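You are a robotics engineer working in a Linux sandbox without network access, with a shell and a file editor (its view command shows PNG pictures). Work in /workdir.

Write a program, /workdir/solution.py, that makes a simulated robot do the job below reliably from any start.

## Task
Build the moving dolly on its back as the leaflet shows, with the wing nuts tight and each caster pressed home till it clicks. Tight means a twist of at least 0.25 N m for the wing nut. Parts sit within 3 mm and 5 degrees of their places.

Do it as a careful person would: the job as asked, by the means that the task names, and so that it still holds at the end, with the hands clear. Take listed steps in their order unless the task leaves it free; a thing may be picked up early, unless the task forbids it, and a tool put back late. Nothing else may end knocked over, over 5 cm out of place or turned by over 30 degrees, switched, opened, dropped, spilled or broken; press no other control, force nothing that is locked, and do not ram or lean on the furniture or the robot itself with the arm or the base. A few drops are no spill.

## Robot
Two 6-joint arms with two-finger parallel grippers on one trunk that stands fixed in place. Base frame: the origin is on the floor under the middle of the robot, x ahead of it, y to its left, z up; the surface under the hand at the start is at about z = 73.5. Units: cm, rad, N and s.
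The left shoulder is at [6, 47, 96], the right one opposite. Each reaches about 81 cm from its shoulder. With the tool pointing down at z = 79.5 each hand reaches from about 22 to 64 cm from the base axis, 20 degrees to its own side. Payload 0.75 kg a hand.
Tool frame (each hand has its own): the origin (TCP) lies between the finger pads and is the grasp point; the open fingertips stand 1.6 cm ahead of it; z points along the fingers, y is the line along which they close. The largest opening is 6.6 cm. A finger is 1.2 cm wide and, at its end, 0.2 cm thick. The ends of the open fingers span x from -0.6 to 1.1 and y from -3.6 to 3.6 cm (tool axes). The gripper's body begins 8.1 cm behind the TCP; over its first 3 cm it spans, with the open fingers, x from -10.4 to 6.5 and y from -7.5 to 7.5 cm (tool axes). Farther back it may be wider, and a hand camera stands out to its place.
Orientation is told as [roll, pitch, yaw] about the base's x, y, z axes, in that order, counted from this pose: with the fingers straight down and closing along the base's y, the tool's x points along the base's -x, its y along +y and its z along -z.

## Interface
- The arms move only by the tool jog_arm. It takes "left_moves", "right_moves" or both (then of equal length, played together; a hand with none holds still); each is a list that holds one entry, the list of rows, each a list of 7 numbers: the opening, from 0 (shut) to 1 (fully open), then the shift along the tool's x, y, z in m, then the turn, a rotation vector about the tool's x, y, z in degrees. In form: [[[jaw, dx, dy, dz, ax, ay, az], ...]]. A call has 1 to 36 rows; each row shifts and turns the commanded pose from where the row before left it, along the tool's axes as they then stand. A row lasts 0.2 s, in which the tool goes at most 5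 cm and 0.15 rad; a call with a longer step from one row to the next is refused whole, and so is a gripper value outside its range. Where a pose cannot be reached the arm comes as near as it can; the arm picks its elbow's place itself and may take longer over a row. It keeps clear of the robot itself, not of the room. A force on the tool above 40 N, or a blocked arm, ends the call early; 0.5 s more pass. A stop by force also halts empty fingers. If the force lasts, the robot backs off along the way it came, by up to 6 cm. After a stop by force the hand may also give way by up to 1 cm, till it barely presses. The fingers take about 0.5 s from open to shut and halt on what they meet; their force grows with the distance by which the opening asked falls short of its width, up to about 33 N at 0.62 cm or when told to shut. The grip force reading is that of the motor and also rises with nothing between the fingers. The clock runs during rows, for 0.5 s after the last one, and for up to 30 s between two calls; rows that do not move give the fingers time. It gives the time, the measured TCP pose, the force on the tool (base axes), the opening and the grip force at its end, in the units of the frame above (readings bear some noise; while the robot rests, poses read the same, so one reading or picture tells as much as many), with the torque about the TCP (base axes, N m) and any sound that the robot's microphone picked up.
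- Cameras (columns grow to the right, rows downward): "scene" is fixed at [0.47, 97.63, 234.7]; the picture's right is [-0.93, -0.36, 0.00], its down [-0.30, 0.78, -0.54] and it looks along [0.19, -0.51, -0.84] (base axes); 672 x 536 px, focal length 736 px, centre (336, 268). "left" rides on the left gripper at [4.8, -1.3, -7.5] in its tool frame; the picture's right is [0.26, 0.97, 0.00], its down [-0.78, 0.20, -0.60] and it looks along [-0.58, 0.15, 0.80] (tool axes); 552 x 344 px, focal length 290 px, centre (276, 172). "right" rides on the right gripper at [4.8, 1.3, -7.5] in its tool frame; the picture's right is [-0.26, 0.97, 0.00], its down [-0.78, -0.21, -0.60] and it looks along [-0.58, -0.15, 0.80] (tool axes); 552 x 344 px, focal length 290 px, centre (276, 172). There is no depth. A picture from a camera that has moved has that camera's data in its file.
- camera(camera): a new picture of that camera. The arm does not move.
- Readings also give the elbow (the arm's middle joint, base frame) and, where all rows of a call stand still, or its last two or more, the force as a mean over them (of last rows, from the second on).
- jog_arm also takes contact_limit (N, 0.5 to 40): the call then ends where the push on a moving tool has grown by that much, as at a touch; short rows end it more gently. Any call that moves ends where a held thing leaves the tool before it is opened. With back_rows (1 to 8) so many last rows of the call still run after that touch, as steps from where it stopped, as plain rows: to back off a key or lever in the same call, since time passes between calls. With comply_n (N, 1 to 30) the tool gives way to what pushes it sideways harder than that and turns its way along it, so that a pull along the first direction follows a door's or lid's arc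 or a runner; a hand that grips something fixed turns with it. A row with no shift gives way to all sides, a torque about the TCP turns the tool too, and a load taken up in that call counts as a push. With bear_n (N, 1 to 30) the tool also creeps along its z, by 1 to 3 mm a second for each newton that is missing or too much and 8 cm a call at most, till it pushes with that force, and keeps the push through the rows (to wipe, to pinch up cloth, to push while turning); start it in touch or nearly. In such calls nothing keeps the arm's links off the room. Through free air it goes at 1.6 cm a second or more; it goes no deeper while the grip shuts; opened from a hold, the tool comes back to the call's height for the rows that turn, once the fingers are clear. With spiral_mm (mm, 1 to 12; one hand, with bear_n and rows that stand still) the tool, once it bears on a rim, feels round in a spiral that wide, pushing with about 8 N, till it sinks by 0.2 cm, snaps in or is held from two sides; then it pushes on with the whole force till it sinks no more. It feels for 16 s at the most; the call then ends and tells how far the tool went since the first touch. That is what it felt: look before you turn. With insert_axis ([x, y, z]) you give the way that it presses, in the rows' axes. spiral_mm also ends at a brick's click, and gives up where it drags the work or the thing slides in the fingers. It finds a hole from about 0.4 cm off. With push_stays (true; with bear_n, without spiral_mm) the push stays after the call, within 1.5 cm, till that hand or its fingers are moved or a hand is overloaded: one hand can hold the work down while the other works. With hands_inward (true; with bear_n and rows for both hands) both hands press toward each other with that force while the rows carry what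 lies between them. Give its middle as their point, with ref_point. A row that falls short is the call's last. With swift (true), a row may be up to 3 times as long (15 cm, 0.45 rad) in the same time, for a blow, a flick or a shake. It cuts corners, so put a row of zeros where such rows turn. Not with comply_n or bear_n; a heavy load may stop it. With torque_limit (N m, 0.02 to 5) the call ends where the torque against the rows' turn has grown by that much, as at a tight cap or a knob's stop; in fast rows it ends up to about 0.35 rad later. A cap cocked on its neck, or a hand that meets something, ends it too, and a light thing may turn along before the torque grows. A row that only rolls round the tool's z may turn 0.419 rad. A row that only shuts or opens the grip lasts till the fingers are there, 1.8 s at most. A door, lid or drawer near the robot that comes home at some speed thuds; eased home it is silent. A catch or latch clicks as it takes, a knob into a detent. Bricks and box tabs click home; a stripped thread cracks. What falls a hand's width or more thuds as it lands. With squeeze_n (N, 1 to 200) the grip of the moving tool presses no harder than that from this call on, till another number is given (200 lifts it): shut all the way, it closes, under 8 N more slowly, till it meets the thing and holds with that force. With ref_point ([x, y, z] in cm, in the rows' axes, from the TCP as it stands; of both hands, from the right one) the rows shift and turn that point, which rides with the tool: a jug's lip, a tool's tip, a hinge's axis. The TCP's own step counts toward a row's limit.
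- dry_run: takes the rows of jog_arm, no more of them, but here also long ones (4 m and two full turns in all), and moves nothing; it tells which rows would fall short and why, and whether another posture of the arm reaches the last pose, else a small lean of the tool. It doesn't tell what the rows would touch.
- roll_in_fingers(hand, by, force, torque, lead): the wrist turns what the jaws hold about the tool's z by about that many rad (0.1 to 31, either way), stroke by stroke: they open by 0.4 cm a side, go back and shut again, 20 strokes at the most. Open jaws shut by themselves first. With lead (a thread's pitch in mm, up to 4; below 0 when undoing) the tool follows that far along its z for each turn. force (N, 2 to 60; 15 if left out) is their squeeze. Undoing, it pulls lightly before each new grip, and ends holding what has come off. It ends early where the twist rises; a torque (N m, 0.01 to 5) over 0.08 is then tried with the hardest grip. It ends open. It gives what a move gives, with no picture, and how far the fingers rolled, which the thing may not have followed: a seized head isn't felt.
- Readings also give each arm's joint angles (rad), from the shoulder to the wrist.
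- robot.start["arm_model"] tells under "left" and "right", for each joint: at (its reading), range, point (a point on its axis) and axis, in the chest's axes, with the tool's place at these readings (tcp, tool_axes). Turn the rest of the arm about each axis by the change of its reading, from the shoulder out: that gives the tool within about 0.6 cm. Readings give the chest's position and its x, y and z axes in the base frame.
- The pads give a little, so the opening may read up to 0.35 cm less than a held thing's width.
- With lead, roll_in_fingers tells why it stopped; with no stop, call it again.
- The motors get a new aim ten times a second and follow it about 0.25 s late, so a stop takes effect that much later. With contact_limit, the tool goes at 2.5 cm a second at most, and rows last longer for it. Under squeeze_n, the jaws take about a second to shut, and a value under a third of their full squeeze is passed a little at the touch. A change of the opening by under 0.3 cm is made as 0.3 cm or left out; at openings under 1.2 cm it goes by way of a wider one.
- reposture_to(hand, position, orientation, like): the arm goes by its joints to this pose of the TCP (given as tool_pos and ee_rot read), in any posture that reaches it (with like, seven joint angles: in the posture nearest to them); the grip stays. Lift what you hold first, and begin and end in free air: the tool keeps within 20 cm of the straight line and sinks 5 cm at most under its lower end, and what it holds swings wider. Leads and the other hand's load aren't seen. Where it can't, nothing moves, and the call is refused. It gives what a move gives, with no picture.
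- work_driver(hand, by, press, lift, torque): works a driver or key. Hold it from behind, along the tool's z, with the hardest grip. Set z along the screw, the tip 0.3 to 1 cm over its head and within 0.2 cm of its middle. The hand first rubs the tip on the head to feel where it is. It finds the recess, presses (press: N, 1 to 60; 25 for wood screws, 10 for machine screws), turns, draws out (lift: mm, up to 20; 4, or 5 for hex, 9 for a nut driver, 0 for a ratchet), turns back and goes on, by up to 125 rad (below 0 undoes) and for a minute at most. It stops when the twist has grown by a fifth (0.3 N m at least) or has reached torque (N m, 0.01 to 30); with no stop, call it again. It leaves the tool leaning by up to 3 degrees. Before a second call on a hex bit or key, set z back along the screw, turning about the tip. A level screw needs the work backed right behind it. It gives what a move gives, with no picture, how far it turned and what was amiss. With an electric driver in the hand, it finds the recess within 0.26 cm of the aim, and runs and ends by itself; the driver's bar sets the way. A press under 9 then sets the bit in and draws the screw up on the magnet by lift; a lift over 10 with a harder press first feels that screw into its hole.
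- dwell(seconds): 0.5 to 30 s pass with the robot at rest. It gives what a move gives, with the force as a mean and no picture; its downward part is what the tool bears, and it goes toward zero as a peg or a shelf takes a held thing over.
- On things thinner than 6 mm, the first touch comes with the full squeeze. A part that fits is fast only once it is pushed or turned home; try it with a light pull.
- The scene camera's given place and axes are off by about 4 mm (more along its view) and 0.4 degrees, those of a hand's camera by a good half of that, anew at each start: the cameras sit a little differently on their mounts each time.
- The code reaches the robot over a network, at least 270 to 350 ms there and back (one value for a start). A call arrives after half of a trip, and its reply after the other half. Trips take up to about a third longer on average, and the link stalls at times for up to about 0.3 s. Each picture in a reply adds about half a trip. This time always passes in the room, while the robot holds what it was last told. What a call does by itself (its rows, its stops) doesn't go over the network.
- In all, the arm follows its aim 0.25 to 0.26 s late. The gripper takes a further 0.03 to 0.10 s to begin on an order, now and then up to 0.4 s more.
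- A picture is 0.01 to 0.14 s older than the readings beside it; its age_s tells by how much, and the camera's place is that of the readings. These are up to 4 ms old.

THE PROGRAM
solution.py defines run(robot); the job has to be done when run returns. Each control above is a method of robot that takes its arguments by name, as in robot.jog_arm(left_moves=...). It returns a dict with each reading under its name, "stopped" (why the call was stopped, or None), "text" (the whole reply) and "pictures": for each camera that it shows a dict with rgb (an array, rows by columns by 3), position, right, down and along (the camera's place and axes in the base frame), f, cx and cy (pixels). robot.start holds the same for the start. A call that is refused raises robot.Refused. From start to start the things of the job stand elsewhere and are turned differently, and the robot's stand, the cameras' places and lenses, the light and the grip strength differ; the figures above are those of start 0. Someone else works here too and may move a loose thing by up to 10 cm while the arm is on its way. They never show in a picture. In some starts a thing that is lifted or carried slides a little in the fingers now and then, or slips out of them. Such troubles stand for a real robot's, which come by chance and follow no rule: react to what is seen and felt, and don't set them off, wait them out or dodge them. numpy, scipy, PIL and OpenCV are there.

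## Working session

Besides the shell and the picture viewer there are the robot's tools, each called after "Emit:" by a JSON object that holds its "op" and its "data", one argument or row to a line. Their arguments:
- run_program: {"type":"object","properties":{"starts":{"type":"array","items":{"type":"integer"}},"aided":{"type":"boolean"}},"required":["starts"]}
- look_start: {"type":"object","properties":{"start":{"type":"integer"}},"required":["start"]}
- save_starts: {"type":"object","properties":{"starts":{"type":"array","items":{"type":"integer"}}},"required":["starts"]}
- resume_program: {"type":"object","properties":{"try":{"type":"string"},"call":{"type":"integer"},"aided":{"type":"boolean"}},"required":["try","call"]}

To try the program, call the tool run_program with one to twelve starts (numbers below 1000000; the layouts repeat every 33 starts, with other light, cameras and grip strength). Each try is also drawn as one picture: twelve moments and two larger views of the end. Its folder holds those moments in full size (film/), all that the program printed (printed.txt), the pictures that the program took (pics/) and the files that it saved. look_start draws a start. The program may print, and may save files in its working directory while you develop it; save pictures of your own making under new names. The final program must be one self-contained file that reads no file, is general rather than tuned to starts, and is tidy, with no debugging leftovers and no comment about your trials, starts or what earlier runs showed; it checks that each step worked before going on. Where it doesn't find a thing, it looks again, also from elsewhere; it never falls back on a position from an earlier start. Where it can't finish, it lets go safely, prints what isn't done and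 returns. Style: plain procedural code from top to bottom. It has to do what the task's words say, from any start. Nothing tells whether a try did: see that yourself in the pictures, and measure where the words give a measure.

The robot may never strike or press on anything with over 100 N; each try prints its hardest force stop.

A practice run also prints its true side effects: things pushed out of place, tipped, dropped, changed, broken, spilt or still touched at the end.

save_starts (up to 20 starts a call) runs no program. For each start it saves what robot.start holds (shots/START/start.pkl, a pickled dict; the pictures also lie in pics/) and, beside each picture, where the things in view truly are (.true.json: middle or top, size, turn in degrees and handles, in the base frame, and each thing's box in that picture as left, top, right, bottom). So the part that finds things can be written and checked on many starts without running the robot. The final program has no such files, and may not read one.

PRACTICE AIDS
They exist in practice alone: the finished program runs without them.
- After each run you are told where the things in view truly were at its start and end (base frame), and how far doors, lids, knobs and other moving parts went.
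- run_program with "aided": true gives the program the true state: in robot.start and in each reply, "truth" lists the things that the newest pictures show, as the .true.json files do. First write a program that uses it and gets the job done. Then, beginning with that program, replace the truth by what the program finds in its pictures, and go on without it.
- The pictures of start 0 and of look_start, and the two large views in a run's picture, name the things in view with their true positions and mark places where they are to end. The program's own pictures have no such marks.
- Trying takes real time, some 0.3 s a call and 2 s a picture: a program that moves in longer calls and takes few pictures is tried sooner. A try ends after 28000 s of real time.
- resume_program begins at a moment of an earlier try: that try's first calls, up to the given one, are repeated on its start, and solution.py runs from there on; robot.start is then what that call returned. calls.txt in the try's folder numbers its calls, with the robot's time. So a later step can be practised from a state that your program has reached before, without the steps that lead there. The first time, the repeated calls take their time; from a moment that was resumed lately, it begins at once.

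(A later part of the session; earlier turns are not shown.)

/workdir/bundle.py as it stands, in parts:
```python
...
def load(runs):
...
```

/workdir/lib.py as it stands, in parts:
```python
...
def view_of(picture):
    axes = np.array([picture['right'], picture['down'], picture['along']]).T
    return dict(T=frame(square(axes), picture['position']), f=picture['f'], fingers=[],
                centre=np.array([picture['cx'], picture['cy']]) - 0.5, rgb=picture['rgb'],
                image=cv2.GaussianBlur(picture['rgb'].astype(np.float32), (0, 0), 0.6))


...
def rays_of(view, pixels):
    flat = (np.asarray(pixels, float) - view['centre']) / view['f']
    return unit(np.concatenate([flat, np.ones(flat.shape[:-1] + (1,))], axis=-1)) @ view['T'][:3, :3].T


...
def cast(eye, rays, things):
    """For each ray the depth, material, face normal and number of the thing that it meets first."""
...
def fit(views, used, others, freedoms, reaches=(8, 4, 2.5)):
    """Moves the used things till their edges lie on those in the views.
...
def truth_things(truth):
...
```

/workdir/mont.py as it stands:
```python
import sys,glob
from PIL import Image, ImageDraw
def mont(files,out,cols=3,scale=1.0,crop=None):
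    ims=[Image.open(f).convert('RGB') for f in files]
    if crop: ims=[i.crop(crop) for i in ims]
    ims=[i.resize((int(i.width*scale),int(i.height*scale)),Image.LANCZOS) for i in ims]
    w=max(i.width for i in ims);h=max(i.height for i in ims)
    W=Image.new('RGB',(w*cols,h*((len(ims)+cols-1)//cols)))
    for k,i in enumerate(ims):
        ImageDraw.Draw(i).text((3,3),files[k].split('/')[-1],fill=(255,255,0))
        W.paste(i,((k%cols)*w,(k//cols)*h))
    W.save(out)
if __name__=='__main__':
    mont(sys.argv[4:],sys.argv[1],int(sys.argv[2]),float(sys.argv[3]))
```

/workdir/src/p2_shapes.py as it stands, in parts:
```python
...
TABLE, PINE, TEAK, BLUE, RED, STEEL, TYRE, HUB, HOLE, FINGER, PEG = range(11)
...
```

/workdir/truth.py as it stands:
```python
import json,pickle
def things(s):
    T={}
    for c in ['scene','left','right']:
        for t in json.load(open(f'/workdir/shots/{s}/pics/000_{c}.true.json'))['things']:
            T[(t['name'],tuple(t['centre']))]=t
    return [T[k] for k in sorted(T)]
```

```bash
cd /workdir && f=runs/017_start3/trace.txt; sed -n '1,/STATE ring0 call/p' $f | cut -c1-170 | grep -v '^travel\|^nudged\|^seat'; echo ....; sed -n '/STATE ring0 call/,/STATE ring3 call/p' $f | grep '^PLAN\|^lower\|^RESULT\|^RETRY\|truth\|went since\|LOST\|failed' | cut -c1-170; echo ....;  sed -n '/STATE ring3 call/,$p' $f | cut -c1-190 | grep -v '^travel\|^nudged\|^seat\|^deck m'
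```

```text
PLAN ring [ 51.8 -29.2  74.2] right 4 1.1 lean 10
   r386 [51.81 -28.41 80.00] off[-0.04 0.09 0.02] w6.55/0 F[-6 -3 2] Mz-0.05 [0.9 -0.9] 
view 1 refit ring 0.97/65
moved [-0.2   0.54  0.04  0.   -0.01 -0.  ]
   r388 [52.31 -28.73 78.07] off[-0.05 -0.03 -0.04] w6.55/0 F[-9 -4 3] Mz-0.07 [1.0 -1.1] 
view 2 refit ring 0.98/61
moved [ 0.    0.03 -0.01  0.   -0.    0.  ]
   r390 [52.55 -28.79 77.04] off[0.06 0.03 0.16] w6.55/0 F[-4 -1 2] Mz-0.04 [1.0 -0.2] 
   r392 [52.43 -29.10 75.53] off[0.06 0.03 0.05] w6.55/0 F[2 2 2] Mz-0.04 [1.0 1.1] 
   r394 [52.39 -29.20 75.43] off[-0.02 0.03 -0.00] w5.18/4 F[-0 1 4] Mz0.02 [1.1 1.2] 
   r396 [52.39 -29.14 79.82] off[-0.07 -0.03 -0.24] w5.15/4 F[0 0 -5] Mz0.06 [-1.0 -1.1] 
view 3 grip ring 0.93/51
slid [-0.047, 0.01, 0.081, -0.004, -0.016, 0.001]
   r402 [57.88 -13.19 84.66] off[0.03 -0.08 0.18] w5.15/4 F[-14 -9 0] Mz0.00 [1.1 0.1] 
view 4 grip ring 0.90/51
slid [-0.028, -0.009, 0.064, 0.002, -0.005, -0.0]
view 5 assembly deck 0.00/0 spine 0.00/0 rail 0.00/0 rail 0.96/9
deck moved [0.137, 0.033, 0.021, -0.0, 0.0, -0.004]
   r404 [57.96 -12.97 83.37] off[0.10 0.10 0.34] w5.15/4 F[2 1 3] Mz-0.03 [1.1 1.2] 
view 6 grip ring 0.89/51
slid [-0.005, -0.005, 0.007, -0.001, 0.001, 0.0]
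view 7 assembly deck 0.00/0 spine 0.00/0 rail 0.00/0 rail 0.93/15
deck moved [0.147, -0.119, -0.031, -0.0, 0.0, -0.0]
   r406 [57.84 -13.08 82.30] off[-0.03 0.09 0.03] w5.15/4 F[3 2 2] Mz0.04 [0.8 1.0] 
   r407 [57.91 -13.30 81.96] off[0.01 0.01 0.03] w5.15/5 F[4 2 2] Mz-0.01 [0.9 1.1] 
   r408 [57.92 -13.31 81.93] off[0.07 -0.13 0.06] w5.15/4 F[-10 -6 1] Mz0.02 [1.0 0.3] 
   r409 [57.91 -13.25 81.75] off[0.03 -0.05 -0.00] w5.15/4 F[-14 -9 0] Mz0.00 [1.0 -0.3] 
STATE ring0 lined call 17
   r411 [57.92 -13.15 81.42] off[0.03 0.01 0.30] w5.18/5 F[-15 -11 3] Mz-0.01 [1.3 0.7] 
lower [0.071, 0.002, 1.288, 0.001, -0.001, -0.001] 0.6
   r412 [58.01 -13.23 81.07] off[-0.03 -0.17 0.01] w5.15/4 F[-12 -8 3] Mz-0.03 [1.1 0.4] 
lower [0.108, -0.113, 0.938, 0.001, 0.001, -0.001] 0.0
   r414 [58.09 -13.23 80.83] off[0.10 -0.10 0.22] w5.33/4 F[-5 -4 5] Mz0.04 [1.3 1.2] 
lower [0.184, -0.154, 0.698, 0.0, -0.004, -0.006] 2.1
   r415 [58.15 -13.20 80.69] off[0.04 -0.15 0.58] w5.33/4 F[-6 -4 8] Mz-0.02 [1.5 1.5] 
lower [0.253, -0.159, 0.558, -0.0, -0.006, -0.006] 5.0
   r419 [58.01 -13.23 79.86] off[0.07 -0.07 0.13] w5.33/4 F[-5 -5 1] Mz-0.01 [1.0 0.5] 
lower [0.117, -0.112, -0.272, 0.001, -0.005, -0.014] -1.6
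   r420 [57.83 -12.99 79.85] off[-0.01 -0.02 0.08] w6.59/0 F[-9 -5 0] Mz0.00 [0.8 -0.1] 
   r422 [57.22 -13.31 84.07] off[0.07 0.06 -0.21] w6.59/0 F[12 9 -3] Mz0.00 [-1.0 0.1] 
   r424 [53.40 -15.56 88.58] off[-0.03 0.07 0.16] w6.59/0 F[10 8 -1] Mz-0.04 [-1.0 1.0] 
view 8 assembly deck 0.92/13 spine 0.00/0 rail 0.00/0 rail 0.89/86
deck moved [0.115, -0.14, 0.03, 0.001, 0.0, -0.002]
view 9 inspect ring 0.80/56
inspect [-0.063, 0.023, -0.03, 0.0, -0.001, 0.0]
view 10 inspect ring 0.82/57
inspect [-0.035, 0.017, -0.077, -0.001, -0.012, -0.012]
      truth [('deck', [46.9, 3.0, 76.1], -90.0, 0), ('ring', [57.0, -13.7, 78.8], 28.0, 0)]
RESULT [-0.035, 0.017, -0.077, -0.001, -0.012, -0.012]
STATE ring0 call 27
....
PLAN ring [ 60.9 -49.6  74.2] right 0 0.4 lean 0
lower [0.024, 0.03, 1.215, 0.001, 0.0, -0.002] -0.2
lower [0.048, -0.03, 0.925, -0.0, -0.001, -0.004] 1.1
lower [-0.005, -0.061, 0.494, 0.0, -0.0, -0.004] 0.2
lower [-0.02, -0.059, -0.007, -0.001, 0.001, -0.004] -0.3
      truth [('deck', [46.9, 3.0, 76.1], -90.0, 0), ('ring', [36.5, -13.7, 78.8], 59.0, 0)]
RESULT [-0.045, 0.011, -0.022, -0.0, -0.0, -0.0]
PLAN ring [ 42.9 -28.9  74.2] right 0 6.4 lean 0
PLAN ring [29.4  -1.91 74.15] left 4 0.8 lean 10
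lower [-0.028, -0.067, 1.161, -0.004, 0.005, 0.011] -2.3
lower [0.035, -0.134, 0.901, -0.004, 0.005, 0.011] 1.2
lower [0.068, -0.087, 0.42, -0.0, 0.004, 0.01] -1.1
lower [0.098, -0.251, 0.363, -0.008, 0.005, 0.01] 1.0
lower [0.085, -0.238, 0.093, -0.011, 0.006, 0.009] 3.4
      truth [('deck', [46.9, 3.0, 76.1], -90.0, 0), ('ring', [57.3, 19.4, 78.8], 58.0, 0)]
RESULT [0.001, -0.035, -0.036, 0.0, 0.0, -0.0]
PLAN ring [ 63.2 -24.6  74.2] right 4 7.2 lean 10
PLAN ring [29.24 -2.26 74.14] left 0 0.5 lean 0
lower [-0.121, 0.022, 1.214, -0.005, -0.004, -0.001] -0.9
lower [-0.126, 0.109, 0.784, -0.004, -0.004, -0.002] -0.2
lower [-0.234, 0.215, 0.205, -0.004, -0.001, -0.001] 2.8
      truth [('deck', [46.9, 3.0, 76.1], -90.0, 0), ('ring', [36.7, 19.6, 78.8], -169.0, 0)]
RESULT [0.013, -0.018, -0.022, 0.0, 0.0, -0.0]
....
STATE ring3 call 138
PLAN caster [ 58.6  -38.05  76.9 ] right 34 0.9 lean 20
   l626 [26.90 52.03 100.14] off[0.00 0.00 0.00] w6.59/0 F[5 1 0] Mz0.02 [-1.0 1.0] 
   r630 [57.15 -36.75 85.13] off[-0.06 -0.16 -0.04] w6.59/0 F[-8 -2 2] Mz-0.06 [1.0 -1.1] 
view 49 refit caster 0.84/142
moved [ 0.26 -0.57  0.21 -0.    0.01  0.01]
   r632 [58.24 -36.28 84.22] off[-0.01 0.02 0.25] w6.59/0 F[-8 -2 2] Mz-0.05 [1.1 -1.0] 
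view 50 refit caster 0.85/140
moved [-0.02 -0.01  0.02 -0.    0.   -0.  ]
   r635 [58.61 -36.22 82.74] off[-0.06 0.10 0.02] w6.59/0 F[-4 -1 2] Mz-0.06 [1.0 -0.2] 
   r636 [59.40 -36.28 81.77] off[-0.06 -0.02 -0.02] w6.59/0 F[-9 -2 0] Mz0.04 [0.7 -1.2] 
   r638 [59.24 -36.34 81.58] off[0.01 0.00 0.01] w6.59/0 F[7 1 -1] Mz-0.05 [-0.2 1.1] 
   r639 [59.23 -36.35 81.55] off[0.02 -0.06 0.01] w4.90/30 F[8 1 -0] Mz-0.02 [-0.0 1.2] 
   r641 [59.02 -36.38 85.90] off[-0.19 -0.04 -0.22] w4.90/30 F[1 -0 -7] Mz0.05 [-1.0 -1.1] 
view 51 grip caster 0.78/119
slid [-0.003, -0.048, 0.051, 0.0, -0.008, -0.0]
   r645 [56.11 -12.61 89.81] off[-0.16 0.00 0.07] w4.90/30 F[-12 -6 -3] Mz-0.04 [0.9 -1.0] 
view 52 grip caster 0.79/118
slid [-0.004, -0.004, 0.004, -0.0, -0.002, 0.002]
view 53 assembly deck 0.33/3 spine 0.68/53 rail 0.00/0 rail 0.90/29 ring 0.00/0 ring 0.00/0 ring 0.90/13 ring 0.00/0
   r647 [56.54 -12.64 88.23] off[-0.08 -0.04 0.03] w4.90/30 F[-12 -8 -2] Mz0.00 [0.9 -1.0] 
view 54 grip caster 0.82/116
slid [-0.0, -0.0, -0.002, 0.0, -0.0, -0.0]
view 55 assembly deck 1.00/1 spine 1.00/47 rail 0.00/0 rail 0.76/38 ring 0.00/0 ring 0.00/0 ring 0.86/15 ring 0.00/0
   r649 [56.65 -12.73 87.65] off[0.32 -0.08 0.31] w4.90/30 F[5 3 1] Mz0.03 [0.6 1.1] 
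   r650 [56.43 -12.67 87.37] off[0.06 -0.01 0.08] w4.90/30 F[7 4 -0] Mz0.04 [0.2 1.1] 
   r651 [56.28 -12.75 86.97] off[0.04 -0.03 0.00] w4.90/30 F[8 4 -2] Mz0.08 [-0.3 0.9] 
   r652 [56.38 -12.62 86.98] off[0.00 0.00 0.00] w4.90/30 F[-11 -7 -1] Mz0.00 [1.0 -1.0] 
STATE caster0 lined call 157
   r654 [56.42 -12.76 86.42] off[0.01 0.00 0.00] w4.90/31 F[5 4 0] Mz0.05 [0.4 1.1] 
lower [-0.127, 0.019, 2.5, -0.006, 0.003, 0.001] -1.7
   r655 [56.40 -12.78 86.19] off[0.00 0.00 0.00] w4.90/30 F[5 2 0] Mz0.01 [0.4 1.1] 
lower [-0.116, 0.037, 2.27, -0.007, 0.003, -0.001] -1.6
   r656 [56.42 -12.77 85.71] off[0.07 0.04 0.36] w4.90/30 F[2 1 2] Mz0.05 [1.0 1.2] 
lower [-0.135, -0.0, 1.794, -0.013, 0.005, -0.002] 0.2
   r658 [56.47 -12.75 84.92] off[0.04 0.03 0.27] w4.90/30 F[2 0 2] Mz0.04 [1.0 1.1] 
lower [-0.173, -0.042, 1.004, -0.013, 0.005, -0.003] -0.2
STATE caster0 in call 161
view 56 grip caster 0.79/121
slid [0.003, -0.001, 0.003, 0.009, 0.012, -0.0]
      truth [('deck', [46.9, 3.0, 76.1], -90.0, 0), ('ster', [56.3, -13.2, 81.9], 150.0, 1)]
   r661 [56.45 -12.73 84.50] off[0.04 0.02 0.24] w4.90/30 F[1 0 3] Mz0.02 [1.1 1.2] 
press [-0.174, -0.002, 0.593, -0.001, 0.013, -0.005]
   r662 [56.47 -12.73 84.45] off[0.03 0.03 0.54] w4.90/30 F[-1 0 9] Mz-0.04 [1.5 1.7] 
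press [-0.196, -0.019, 0.544, -0.002, 0.014, -0.004]
   r664 [56.52 -12.68 84.42] off[0.09 0.08 0.91] w4.90/30 F[-4 -4 11] Mz-0.06 [1.7 1.7] 
press [-0.221, -0.099, 0.517, -0.006, 0.016, -0.007]
   r665 [56.59 -12.55 84.37] off[0.21 0.15 1.29] w4.90/30 F[1 -1 15] Mz-0.07 [2.0 2.2] 
press [-0.218, -0.299, 0.472, -0.018, 0.016, -0.012]
   r666 [56.61 -12.54 84.36] off[0.23 0.16 1.65] w4.90/30 F[-5 -5 18] Mz-0.08 [2.3 2.4] 
press [-0.238, -0.317, 0.464, -0.019, 0.018, -0.013]
   r668 [56.62 -12.52 84.35] off[0.24 0.18 2.04] w4.90/30 F[-12 -9 20] Mz-0.10 [2.5 2.3] 
press [-0.237, -0.357, 0.455, -0.023, 0.018, -0.015]
   r670 [56.68 -12.44 84.21] off[0.29 0.26 2.30] w4.90/30 F[-12 -8 22] Mz-0.13 [2.6 2.5] 
press [-0.244, -0.476, 0.318, -0.029, 0.018, -0.016]
   r671 [56.74 -12.21 83.35] off[0.38 0.36 1.82] w4.64/29 F[-14 -9 17] Mz-0.09 [2.3 2.1] heard: snap
press [-0.203, -0.734, -0.534, -0.031, 0.024, -0.006]
view 57 grip caster 0.29/120
slid [-0.233, -0.147, -0.176, 0.009, 0.094, -0.013]
      truth [('deck', [47.0, 3.0, 76.1], -90.0, 0), ('ster', [56.4, -13.1, 81.4], 147.0, 2)]
   r674 [56.70 -12.33 83.35] off[-0.02 -0.02 -0.04] w4.64/29 F[-14 -9 -5] Mz-0.17 [0.1 -1.4] 
   r676 [56.57 -12.02 83.42] off[-0.07 0.13 -0.03] w6.05/0 F[-6 -4 -0] Mz0.04 [0.5 -1.0] 
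   r677 [55.89 -13.15 88.09] off[0.09 0.16 0.22] w6.05/0 F[12 7 -2] Mz-0.05 [-0.9 1.0] 
   r679 [55.10 -17.72 89.09] off[0.20 0.12 -0.04] w6.59/0 F[11 6 -2] Mz-0.05 [-1.0 1.0] 
view 58 assembly deck 0.81/31 spine 0.69/55 rail 1.00/5 rail 0.97/34 ring 0.00/0 ring 1.00/10 ring 0.80/28 ring 0.00/0
view 59 inspect caster 0.79/144
inspect [-0.022, -0.047, 0.254, 0.004, -0.003, -0.058]
view 60 inspect caster 0.83/143
inspect [-0.066, -0.008, 0.351, -0.001, 0.009, -0.054]
      truth [('deck', [47.0, 3.0, 76.1], -90.0, 0), ('ster', [56.3, -13.1, 81.4], 147.0, 0)]
RESULT [-0.066, -0.008, 0.351, -0.001, 0.009, -0.054]
STATE caster0 call 179
PLAN caster [ 50.89 -19.47  75.22] right 12 3.4 lean 42
   r685 [54.94 -25.35 78.85] off[-0.43 -0.18 -0.26] w6.59/0 F[-12 -2 3] Mz-0.07 [1.0 -0.9] 
view 61 refit caster 0.71/150
moved [ 0.71  0.18  0.19 -0.01 -0.04 -0.16]
   r687 [55.55 -23.51 77.62] off[-0.02 -0.00 0.00] w6.59/0 F[-15 -4 3] Mz-0.09 [1.0 -0.7] 
view 62 refit caster 0.82/143
moved [-0.09  0.09  0.04  0.01  0.02 -0.02]
   r689 [55.27 -22.84 76.90] off[0.45 0.10 0.95] w6.59/0 F[-12 -2 3] Mz0.17 [0.9 -0.7] 
   r691 [54.84 -22.24 75.87] off[0.10 -0.07 0.05] w6.59/0 F[7 1 1] Mz0.13 [0.9 1.2] 
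   r692 [54.84 -22.25 75.87] off[0.16 -0.08 0.09] w6.59/0 F[12 2 -1] Mz0.10 [0.4 1.2] 
   r693 [54.72 -22.22 75.91] off[0.07 -0.07 -0.01] w6.59/0 F[16 3 -3] Mz-0.04 [-0.1 1.2] 
   r695 [54.43 -22.03 75.90] off[0.00 0.00 -0.00] w4.90/30 F[14 2 -1] Mz-0.01 [0.6 1.3] 
   r697 [54.56 -21.90 80.87] off[0.17 0.16 0.23] w4.90/30 F[13 3 -6] Mz-0.17 [-1.0 0.2] 
view 63 grip caster 0.85/112
slid [-0.092, 0.148, 0.182, -0.012, 0.003, -0.001]
   r704 [36.03 -14.93 89.60] off[-0.10 -0.04 0.03] w4.90/30 F[8 3 -4] Mz0.20 [-0.9 1.1] 
view 64 grip caster 0.83/110
slid [-0.014, -0.002, 0.033, -0.007, -0.006, -0.002]
view 65 assembly deck 0.91/11 spine 1.00/20 rail 0.00/0 rail 0.83/65 ring 0.74/39 ring 0.00/0 ring 0.00/0 ring 0.00/0
   r706 [36.19 -15.03 87.56] off[-0.20 -0.01 -0.08] w4.90/30 F[-4 -3 1] Mz0.18 [0.9 -0.9] 
view 66 grip caster 0.82/112
slid [-0.004, -0.0, 0.004, -0.001, -0.002, -0.0]
view 67 assembly deck 1.00/17 spine 1.00/16 rail 0.00/0 rail 0.81/43 ring 0.81/32 ring 0.00/0 ring 0.00/0 ring 0.00/0
   r708 [36.35 -14.95 86.87] off[-0.03 0.04 0.01] w4.90/30 F[-2 -1 1] Mz0.18 [0.9 0.1] 
   r710 [36.27 -14.99 86.70] off[-0.03 0.07 0.09] w4.90/30 F[2 -0 1] Mz0.21 [0.8 1.0] 
   r711 [36.33 -15.12 86.39] off[0.01 0.02 0.01] w4.90/30 F[-4 -2 2] Mz0.00 [1.1 -0.4] 
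STATE caster1 lined call 197
   r712 [36.39 -15.07 85.87] off[0.02 -0.06 0.11] w4.90/30 F[-5 -3 2] Mz0.13 [1.0 -1.0] 
lower [-0.083, 0.031, 2.642, -0.001, 0.001, -0.016] -0.3
   r714 [36.42 -15.04 85.49] off[-0.00 -0.06 0.04] w4.90/30 F[-6 -3 2] Mz0.15 [1.0 -1.0] 
lower [-0.108, 0.017, 2.256, -0.002, -0.001, -0.018] 0.1
   r715 [36.41 -15.02 84.57] off[-0.09 -0.04 0.06] w4.90/30 F[-4 -2 1] Mz0.18 [0.9 -0.7] 
lower [-0.106, -0.004, 1.337, -0.0, -0.001, -0.013] -0.6
   r717 [36.45 -15.03 83.76] off[-0.10 -0.08 0.05] w4.90/30 F[-2 -2 3] Mz0.17 [1.1 0.2] 
lower [-0.14, 0.033, 0.522, 0.001, -0.0, -0.012] 1.2
STATE caster1 in call 201
view 68 grip caster 0.93/115
slid [0.001, -0.006, -0.006, -0.0, -0.011, 0.001]
      truth [('deck', [47.0, 3.0, 76.1], -90.0, 0), ('ster', [35.7, -14.1, 81.5], -151.0, 0)]
   r720 [36.46 -15.03 83.71] off[-0.04 -0.04 0.43] w4.90/30 F[-5 -8 10] Mz-0.01 [1.6 1.0] 
press [-0.157, 0.071, 0.482, 0.011, 0.002, -0.013]
   r721 [36.47 -15.03 83.67] off[-0.04 -0.05 0.79] w4.90/30 F[-10 -10 15] Mz-0.09 [1.9 0.7] 
press [-0.168, 0.054, 0.457, 0.005, 0.003, -0.013]
   r722 [36.47 -15.07 83.55] off[-0.10 -0.14 1.02] w4.90/30 F[-13 -13 21] Mz-0.16 [2.4 1.0] heard: snap
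press [-0.143, 0.051, 0.342, -0.004, 0.002, -0.011]
   r724 [36.48 -15.06 83.55] off[-0.13 -0.12 1.41] w4.90/30 F[-14 -15 26] Mz-0.01 [2.7 1.3] 
press [-0.15, 0.037, 0.341, -0.006, 0.0, -0.009]
   r726 [36.45 -15.06 83.54] off[-0.15 -0.13 1.80] w4.90/31 F[-4 -2 2] Mz-0.57 [1.1 0.3] stopped in row 3 (right hand): the force on the tool passed its limit at 40 N (the readings are from 
press [-0.117, -0.006, 0.334, -0.014, -0.002, -0.01]
   r727 [36.45 -15.06 83.54] off[0.15 0.08 0.49] w4.90/30 F[-6 -4 5] Mz-0.23 [1.3 -0.2] 
press [-0.117, -0.006, 0.334, -0.014, -0.002, -0.01]
   r728 [36.46 -15.06 83.54] off[0.22 0.10 0.87] w4.90/30 F[-8 -7 12] Mz-0.09 [1.7 0.9] 
press [-0.126, -0.001, 0.334, -0.014, -0.002, -0.01]
   r730 [36.47 -15.06 83.52] off[0.22 0.09 1.24] w4.90/30 F[-7 -9 18] Mz0.14 [2.1 1.4] 
press [-0.136, -0.021, 0.321, -0.021, -0.001, -0.009]
view 69 grip caster 0.94/116
slid [0.022, -0.002, -0.039, -0.003, -0.03, -0.002]
      truth [('deck', [47.0, 3.0, 76.1], -90.0, 0), ('ster', [35.7, -14.1, 81.4], -151.0, 0)]
   r732 [36.47 -15.03 83.52] off[0.08 -0.00 -0.12] w4.90/30 F[-9 -5 -2] Mz-0.76 [0.5 -1.4] 
   r734 [36.69 -14.91 83.64] off[0.03 0.00 -0.01] w6.01/0 F[-3 -1 -1] Mz-0.10 [-0.0 -1.1] 
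   r735 [38.58 -18.07 86.35] off[-0.15 0.04 -0.03] w6.01/0 F[0 1 -5] Mz-0.15 [-1.1 -1.1] 
   r738 [39.41 -15.63 89.97] off[0.11 -0.11 0.00] w6.59/0 F[-1 -1 -5] Mz-0.11 [-0.9 -1.2] 
view 70 assembly deck 0.74/21 spine 1.00/34 rail 0.00/0 rail 1.00/49 ring 0.94/29 ring 0.00/0 ring 0.00/0 ring 0.00/0
view 71 inspect caster 0.66/159
inspect [-0.054, 0.01, 0.044, 0.003, -0.002, -0.014]
view 72 inspect caster 0.83/162
inspect [-0.192, 0.04, 0.307, 0.004, 0.034, -0.017]
      truth [('deck', [47.0, 3.0, 76.1], -90.0, 0), ('ster', [35.7, -14.1, 81.4], -151.0, 0)]
RESULT [-0.192, 0.04, 0.307, 0.004, 0.034, -0.017]
STATE caster1 call 219
PLAN caster [ 30.61 -49.27  75.22] right 284 18.7 lean 14
   r747 [30.75 -45.85 80.27] off[-0.00 0.19 0.00] w6.59/0 F[5 -1 -4] Mz-0.02 [-1.1 0.8] 
view 73 refit caster 0.84/128
moved [-0.56  0.15  0.3  -0.03 -0.03 -0.16]
   r749 [30.46 -45.53 78.45] off[-0.07 -0.01 0.07] w6.59/0 F[5 -0 -4] Mz0.08 [-0.9 1.1] 
view 74 refit caster 0.92/131
moved [-0.09  0.1   0.03  0.01  0.02 -0.03]
   r751 [30.58 -45.25 77.03] off[0.12 0.02 0.03] w6.59/0 F[3 -0 4] Mz0.08 [1.0 1.2] 
   r753 [30.36 -45.14 75.90] off[-0.04 0.01 0.10] w6.59/0 F[2 -1 3] Mz0.08 [1.0 1.1] 
   r755 [30.35 -45.12 75.87] off[0.02 0.00 0.01] w4.90/30 F[2 0 8] Mz0.06 [1.3 1.4] 
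   r756 [30.16 -45.12 80.16] off[-0.14 -0.04 -0.19] w4.90/30 F[-1 -1 -7] Mz-0.05 [-0.9 -1.1] 
view 75 grip caster 0.87/104
slid [0.064, 0.038, 0.007, -0.005, 0.012, -0.005]
   r762 [40.59 -0.53 80.97] off[0.08 0.10 0.48] w4.90/30 F[0 -0 2] Mz0.00 [1.1 1.1] 
   r764 [40.66 -0.92 78.41] off[-0.10 -0.13 0.08] w4.90/30 F[-7 -8 0] Mz-0.02 [0.9 -1.0] 
   r765 [40.86 -0.52 77.86] off[0.12 0.05 0.07] w4.90/30 F[-7 -10 1] Mz-0.02 [1.1 -0.6] 
   r766 [40.84 -0.49 77.86] off[0.01 -0.06 -0.04] w6.19/0 F[-6 -6 1] Mz0.00 [0.8 -0.8] 
   r768 [40.46 -0.94 82.19] off[-0.09 0.07 -0.12] w6.19/0 F[7 9 -3] Mz-0.06 [-1.0 0.7] 
view 76 refit caster 0.90/125
moved [-0.32 -0.14  0.11  0.07  0.03  0.17]
PLAN caster [39.43 -4.44 77.18] left 73 10.3 lean 47
   r776 [26.91 -52.30 100.01] off[0.03 -0.24 0.00] w6.59/0 F[6 -1 1] Mz0.01 [-1.1 1.1] 
   l781 [42.75 2.02 80.18] off[-0.28 0.20 -0.30] w6.59/0 F[-8 6 3] Mz-0.11 [1.1 -0.6] 
view 77 refit caster 0.80/150
moved [0.07 0.02 0.02 0.   0.   0.01]
   l783 [42.39 0.78 79.34] off[-0.01 0.02 -0.01] w5.69/0 F[-8 6 3] Mz-0.12 [1.0 -0.8] 
view 78 refit caster 0.83/147
moved [ 0.03  0.01  0.    0.   -0.    0.  ]
   l786 [42.02 0.32 78.48] off[0.20 0.14 0.18] w5.69/0 F[2 0 3] Mz-0.16 [1.0 1.1] 
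   l787 [41.84 0.18 78.39] off[0.03 -0.01 0.12] w5.69/0 F[0 -0 3] Mz-0.16 [1.1 1.1] 
   l788 [41.17 -0.76 77.23] off[0.00 0.00 0.00] w5.69/0 F[-8 7 3] Mz-0.17 [1.0 -0.6] 
   l790 [41.23 -0.84 77.45] off[-0.18 -0.15 -0.00] w5.69/0 F[-7 4 1] Mz0.13 [0.7 -0.7] 
   l791 [41.30 -0.77 77.62] off[-0.11 -0.08 0.00] w5.69/0 F[-5 4 -0] Mz0.13 [0.2 -0.9] 
   l792 [41.20 -0.62 77.39] off[-0.07 -0.05 0.00] w5.69/0 F[7 -4 -2] Mz-0.13 [-0.0 0.9] 
   l794 [41.23 -0.60 77.38] off[0.00 0.00 0.00] w4.86/30 F[4 -3 0] Mz-0.18 [0.6 1.0] 
   l795 [41.34 -0.41 81.85] off[0.03 -0.01 -0.01] w4.86/30 F[6 -6 -6] Mz0.14 [-1.0 -0.2] 
view 79 grip caster 0.80/112
slid [0.05, -0.058, -0.047, -0.001, 0.001, -0.009]
   l801 [56.06 20.45 89.31] off[-0.01 0.12 0.16] w4.86/30 F[-1 -1 2] Mz0.18 [1.1 1.1] 
view 80 grip caster 0.82/111
slid [0.022, -0.007, 0.003, 0.001, -0.002, -0.003]
view 81 assembly deck 1.00/15 spine 1.00/4 rail 0.84/75 rail 0.00/0 ring 0.00/0 ring 0.59/35 ring 0.00/0 ring 0.00/0
   l803 [56.32 20.36 87.81] off[0.16 0.16 0.13] w4.86/30 F[1 -0 1] Mz0.17 [1.0 1.1] 
view 82 grip caster 0.82/111
slid [-0.001, -0.003, 0.003, -0.001, -0.001, 0.001]
view 83 assembly deck 1.00/14 spine 0.85/2 rail 0.83/66 rail 0.00/0 ring 0.00/0 ring 0.62/33 ring 0.00/0 ring 0.00/0
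   l806 [56.15 20.14 87.06] off[0.07 -0.04 0.35] w4.86/30 F[1 -1 2] Mz0.18 [1.1 1.2] 
   l807 [56.13 20.16 86.54] off[0.02 0.00 0.03] w4.86/30 F[-1 1 2] Mz0.22 [1.0 0.8] 
STATE caster2 lined call 254
   l808 [56.15 20.12 85.72] off[0.00 -0.06 0.07] w4.86/30 F[0 -0 2] Mz0.16 [1.0 1.1] 
lower [-0.075, 0.009, 2.479, -0.004, 0.002, -0.007] -0.1
   l810 [56.14 20.11 85.41] off[-0.02 -0.06 0.01] w4.86/30 F[1 -1 2] Mz0.15 [1.0 1.1] 
lower [-0.086, 0.023, 2.166, -0.004, 0.003, -0.009] 0.0
   l811 [56.14 20.17 84.32] off[0.01 -0.04 0.05] w4.86/30 F[-3 2 1] Mz0.18 [1.0 0.3] 
lower [-0.033, -0.014, 1.078, -0.004, 0.001, -0.008] -0.4
STATE caster2 in call 257
view 84 grip caster 0.83/122
slid [-0.009, 0.02, 0.033, -0.007, 0.006, -0.005]
      truth [('deck', [47.0, 3.0, 76.1], -90.0, 0), ('ster', [56.7, 20.1, 82.2], 134.0, 1)]
   l814 [56.15 20.13 83.97] off[0.04 -0.07 0.09] w4.86/30 F[-1 0 2] Mz0.21 [1.0 1.0] 
press [-0.12, -0.039, 0.711, -0.01, 0.008, -0.01]
   l815 [56.18 20.17 83.68] off[0.04 -0.01 0.05] w4.86/30 F[-3 1 3] Mz0.19 [1.1 1.1] 
press [-0.124, -0.088, 0.432, -0.011, 0.012, -0.01]
   l817 [56.24 20.21 83.60] off[0.07 0.01 0.28] w4.82/30 F[-1 0 5] Mz0.12 [1.3 1.3] 
press [-0.15, -0.169, 0.358, -0.013, 0.016, -0.006]
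   l818 [56.32 20.25 83.58] off[0.15 0.05 0.66] w4.82/30 F[-9 8 12] Mz-0.06 [1.8 1.3] 
press [-0.171, -0.273, 0.338, -0.021, 0.013, -0.011]
   l820 [56.36 20.25 83.55] off[0.22 0.09 1.03] w4.82/30 F[-14 8 17] Mz-0.08 [2.1 1.5] 
press [-0.195, -0.335, 0.308, -0.029, 0.011, -0.014]
   l821 [56.38 20.24 83.53] off[0.25 0.08 1.42] w4.82/30 F[-13 7 18] Mz-0.06 [2.2 1.6] 
press [-0.211, -0.356, 0.289, -0.033, 0.01, -0.014]
   l823 [56.35 20.26 83.40] off[0.24 0.08 1.73] w4.82/30 F[-16 8 22] Mz0.07 [2.4 1.7] heard: snap
press [-0.165, -0.356, 0.163, -0.036, 0.006, -0.017]
   l824 [56.36 20.25 83.39] off[0.29 0.04 2.16] w4.82/30 F[-20 11 25] Mz0.11 [2.6 1.7] 
press [-0.179, -0.366, 0.154, -0.04, 0.006, -0.019]
view 85 grip caster 0.87/125
slid [0.025, -0.011, -0.061, -0.018, -0.054, -0.005]
      truth [('deck', [47.0, 3.0, 76.1], -90.0, 0), ('ster', [56.8, 20.2, 81.4], 132.0, 0)]
   l827 [56.36 20.24 83.38] off[0.08 -0.03 0.15] w4.82/29 F[-8 5 1] Mz-0.47 [1.0 -0.8] 
   l828 [56.49 20.10 83.49] off[0.01 -0.03 -0.01] w6.01/0 F[-3 3 -1] Mz-0.02 [0.1 -1.0] 
   l830 [53.29 18.16 86.01] off[-0.00 0.01 -0.12] w6.01/0 F[6 -7 -5] Mz-0.14 [-1.1 0.6] 
   l833 [55.51 17.96 90.13] off[-0.01 0.00 0.28] w6.59/0 F[-10 7 -1] Mz-0.08 [0.9 -1.0] 
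view 86 assembly deck 0.51/33 spine 0.86/91 rail 0.77/48 rail 0.00/0 ring 0.00/0 ring 0.84/29 ring 0.00/0 ring 0.00/0
view 87 inspect caster 0.72/148
inspect [-0.025, -0.08, 0.09, 0.005, -0.001, -0.044]
view 88 inspect caster 0.82/150
inspect [-0.165, 0.006, 0.235, 0.018, 0.034, -0.048]
      truth [('deck', [47.0, 3.0, 76.1], -90.0, 0), ('ster', [56.8, 20.2, 81.4], 132.0, 0)]
RESULT [-0.165, 0.006, 0.235, 0.018, 0.034, -0.048]
STATE caster2 call 275
PLAN caster [ 43.17 -44.64  75.44] left 0 inf lean 98
```

```bash
cd /workdir && python - <<'E'
from mont import mont
mont([f'shots/{s}/pics/000_scene.png' for s in (1,6,7,17,24,28)],'v/a.png',3,1.1,crop=(20,40,500,520))
E
```

```text
(no output)
```

View /workdir/v/a.png

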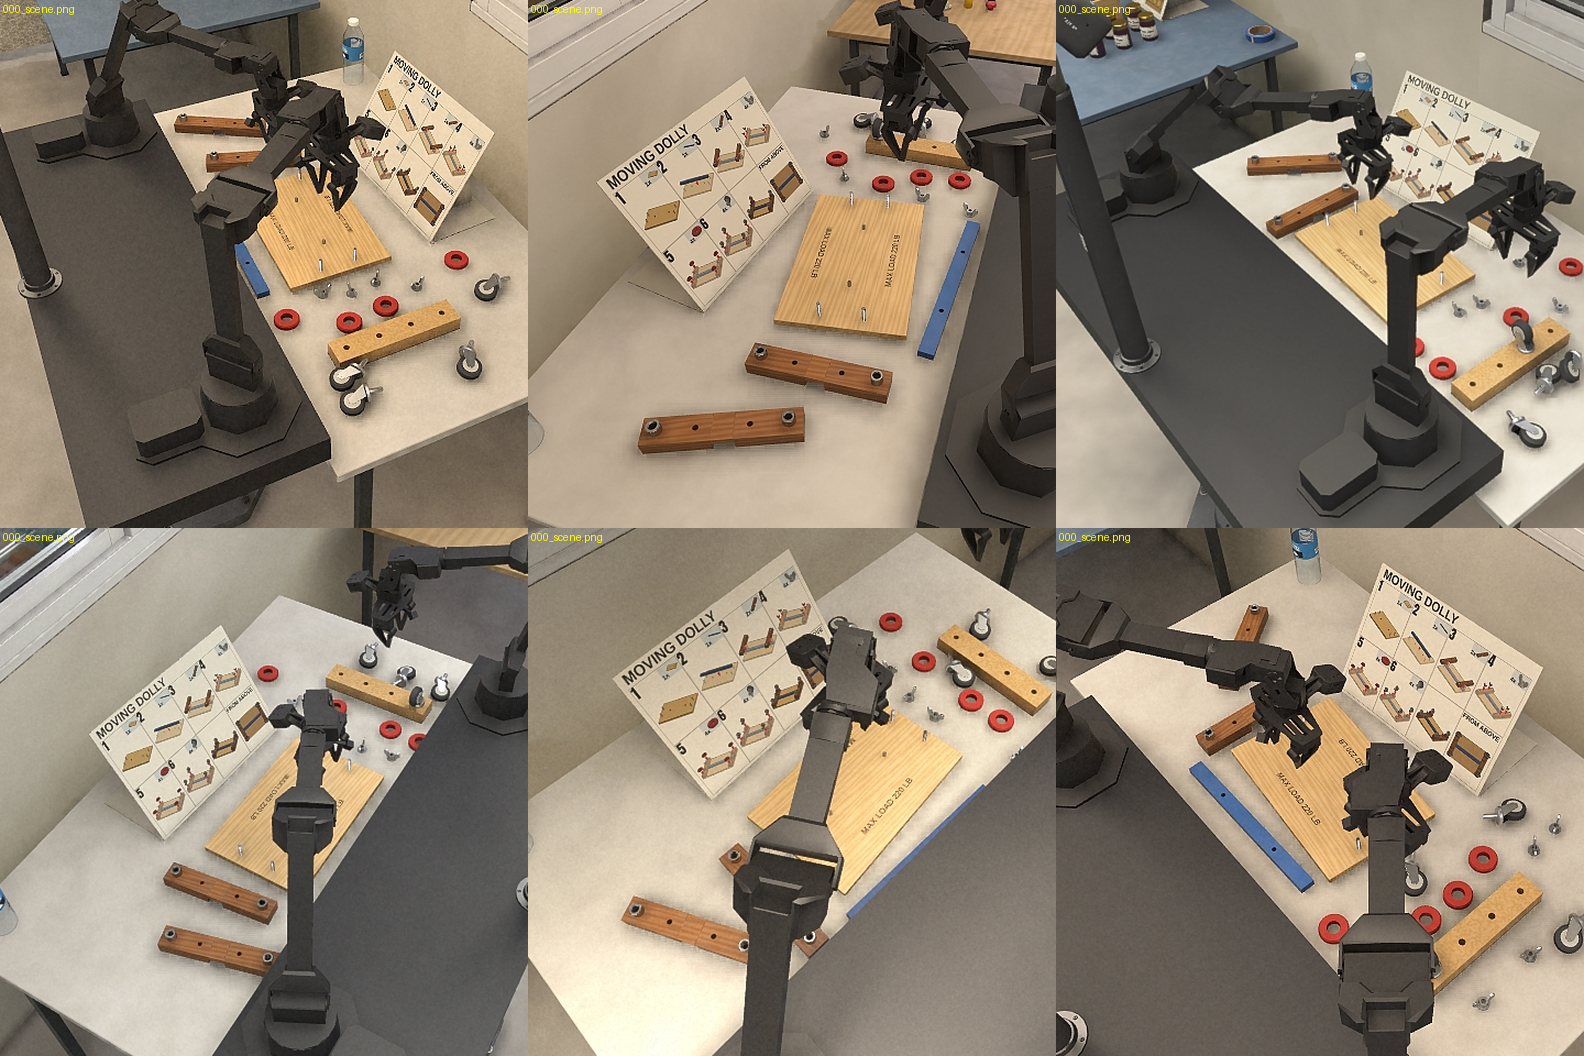

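```bash
cd /workdir && cat > t_a.py <<'E'
from bundle import *
from truth import things
import json
def rest(t):
    return t
rows={}
for s in range(33):
    st=pickle.load(open(f'shots/{s}/start.pkl','rb')); view=view_of(st['pictures']['scene'])
    th=truth_things(things(s))
    h,w=view['rgb'].shape[:2]
    px=np.stack(np.meshgrid(np.arange(w),np.arange(h)),-1).reshape(-1,2); rays=rays_of(view,px); eye=view['T'][:3,3]
    fit([view],th,[],[(th,view['T'],[.5,.5,.8,.008,.008,.008])],(14,8,4))
    d,stuff,face,own=cast(eye,rays,th)
    g=eye+rays*((73.5-eye[2])/rays[:,2:])
    on=(g[:,0]>24)&(g[:,0]<80)&(abs(g[:,1])<58)
    logs=np.log(view['image']+8).reshape(-1,3); tint=np.c_[logs.mean(1),logs[:,0]-logs[:,1],logs[:,1]-logs[:,2]]
    b=tint[on]; white=np.median(b[b[:,0]>np.median(b[:,0])],0); tint-=white
    rows.setdefault('white',[]).append(white)
    for m,name in ((0,'table'),(PINE,'pine'),(TEAK,'teak'),(BLUE,'blue'),(RED,'red'),(TYRE,'tyre'),(HUB,'hub'),(STEEL,'steel')):
        mask=cv2.erode(((stuff==m)&on).reshape(h,w).astype(np.uint8),np.ones((2,2) if m in(TYRE,STEEL,HUB) else (3,3))).ravel()>0
        if m not in (TYRE,): mask&=tint[:,0]>-1.05 if m not in (TEAK,RED) else tint[:,1]>.12
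        if mask.sum()>15: rows.setdefault(name,[]).append(np.median(tint[mask],0))
for k,v in rows.items():
    v=np.array(v); print(k,len(v),'min',v.min(0),'med',np.median(v,0),'max',v.max(0))
V=load(['016','017','011','013','009']); rows={}
for v in V[::2]:
    view=v['view']; h,w=view['rgb'].shape[:2]
    px=np.stack(np.meshgrid(np.arange(0,w,3),np.arange(0,h,3)),-1); sh=px.shape[:2]; px=px.reshape(-1,2); rays=rays_of(view,px); eye=view['T'][:3,3]
    d,stuff,face,own=cast(eye,rays,v['things']+view['fingers'])
    g=eye+rays*((73.5-eye[2])/rays[:,2:]); on=(g[:,0]>22)&(g[:,0]<80)&(abs(g[:,1])<58)&(rays[:,2]<0)
    logs=np.log(view['image'][::3,::3]+8).reshape(-1,3); tint=np.c_[logs.mean(1),logs[:,0]-logs[:,1],logs[:,1]-logs[:,2]]
    b=tint[on&(stuff==0)]
    if len(b)<800: continue
    white=np.median(b[b[:,0]>np.median(b[:,0])],0); tint-=white
    rows.setdefault('white',[]).append(white)
    for m,name in ((0,'table'),(PINE,'pine'),(TEAK,'teak'),(BLUE,'blue'),(RED,'red'),(TYRE,'tyre'),(HUB,'hub'),(STEEL,'steel'),(FINGER,'finger')):
        mask=cv2.erode(((stuff==m)&on).reshape(sh).astype(np.uint8),np.ones((3,3))).ravel()>0
        if mask.sum()>25: rows.setdefault(name,[]).append(np.median(tint[mask],0))
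for k,v in rows.items():
    v=np.array(v); print(k,len(v),'5%',np.percentile(v,8,0),'med',np.median(v,0),'95%',np.percentile(v,92,0))
E
python t_a.py
```

```text
white 33 min [5.11 0.01 0.06] med [5.31 0.07 0.11] max [5.46 0.13 0.18]
table 33 min [-0.06 -0.   -0.  ] med [-0.03  0.    0.  ] max [-0.    0.01  0.  ]
pine 33 min [-0.66  0.   -0.01] med [-0.14  0.14  0.27] max [-0.09  0.15  0.3 ]
teak 33 min [-1.01  0.3   0.29] med [-0.68  0.32  0.33] max [-0.48  0.34  0.36]
blue 21 min [-0.91 -0.44 -0.47] med [-0.48 -0.35 -0.42] max [-0.3  -0.02 -0.05]
red 33 min [-0.97  0.85  0.03] med [-0.78  0.92  0.06] max [-0.65  0.96  0.07]
tyre 33 min [-1.47 -0.03 -0.05] med [-1.02 -0.01 -0.02] max [-0.9   0.03  0.01]
hub 31 min [-0.61 -0.03 -0.06] med [-0.03 -0.02 -0.03] max [ 0.08 -0.01 -0.01]
steel 33 min [-0.57 -0.03 -0.05] med [-0.45 -0.01 -0.02] max [-0.31  0.01 -0.01]
white 192 5% [5.18 0.04 0.1 ] med [5.34 0.06 0.13] 95% [5.44 0.08 0.15]
table 192 5% [-0.11  0.   -0.  ] med [-0.05  0.    0.  ] 95% [-0.03  0.    0.01]
pine 179 5% [-0.57  0.11  0.24] med [-0.18  0.15  0.26] 95% [-0.07  0.24  0.3 ]
red 111 5% [-1.12  0.88  0.04] med [-0.97  0.93  0.06] 95% [-0.78  1.    0.07]
tyre 92 5% [-1.41 -0.03 -0.06] med [-1.3  -0.01 -0.02] 95% [-0.96  0.   -0.01]
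steel 123 5% [-0.76 -0.03 -0.05] med [-0.43  0.   -0.  ] 95% [-0.18  0.08  0.04]
finger 192 5% [-1.67  0.02 -0.01] med [-1.52  0.04  0.01] 95% [-1.39  0.07  0.04]
teak 148 5% [-1.04  0.15  0.23] med [-0.7   0.3   0.28] 95% [-0.28  0.34  0.36]
blue 137 5% [-0.96 -0.38 -0.47] med [-0.46 -0.25 -0.36] 95% [-0.32  0.24  0.22]
hub 38 5% [-0.77 -0.02 -0.03] med [-0.45 -0.01 -0.01] 95% [-0.07  0.03  0.03]
```

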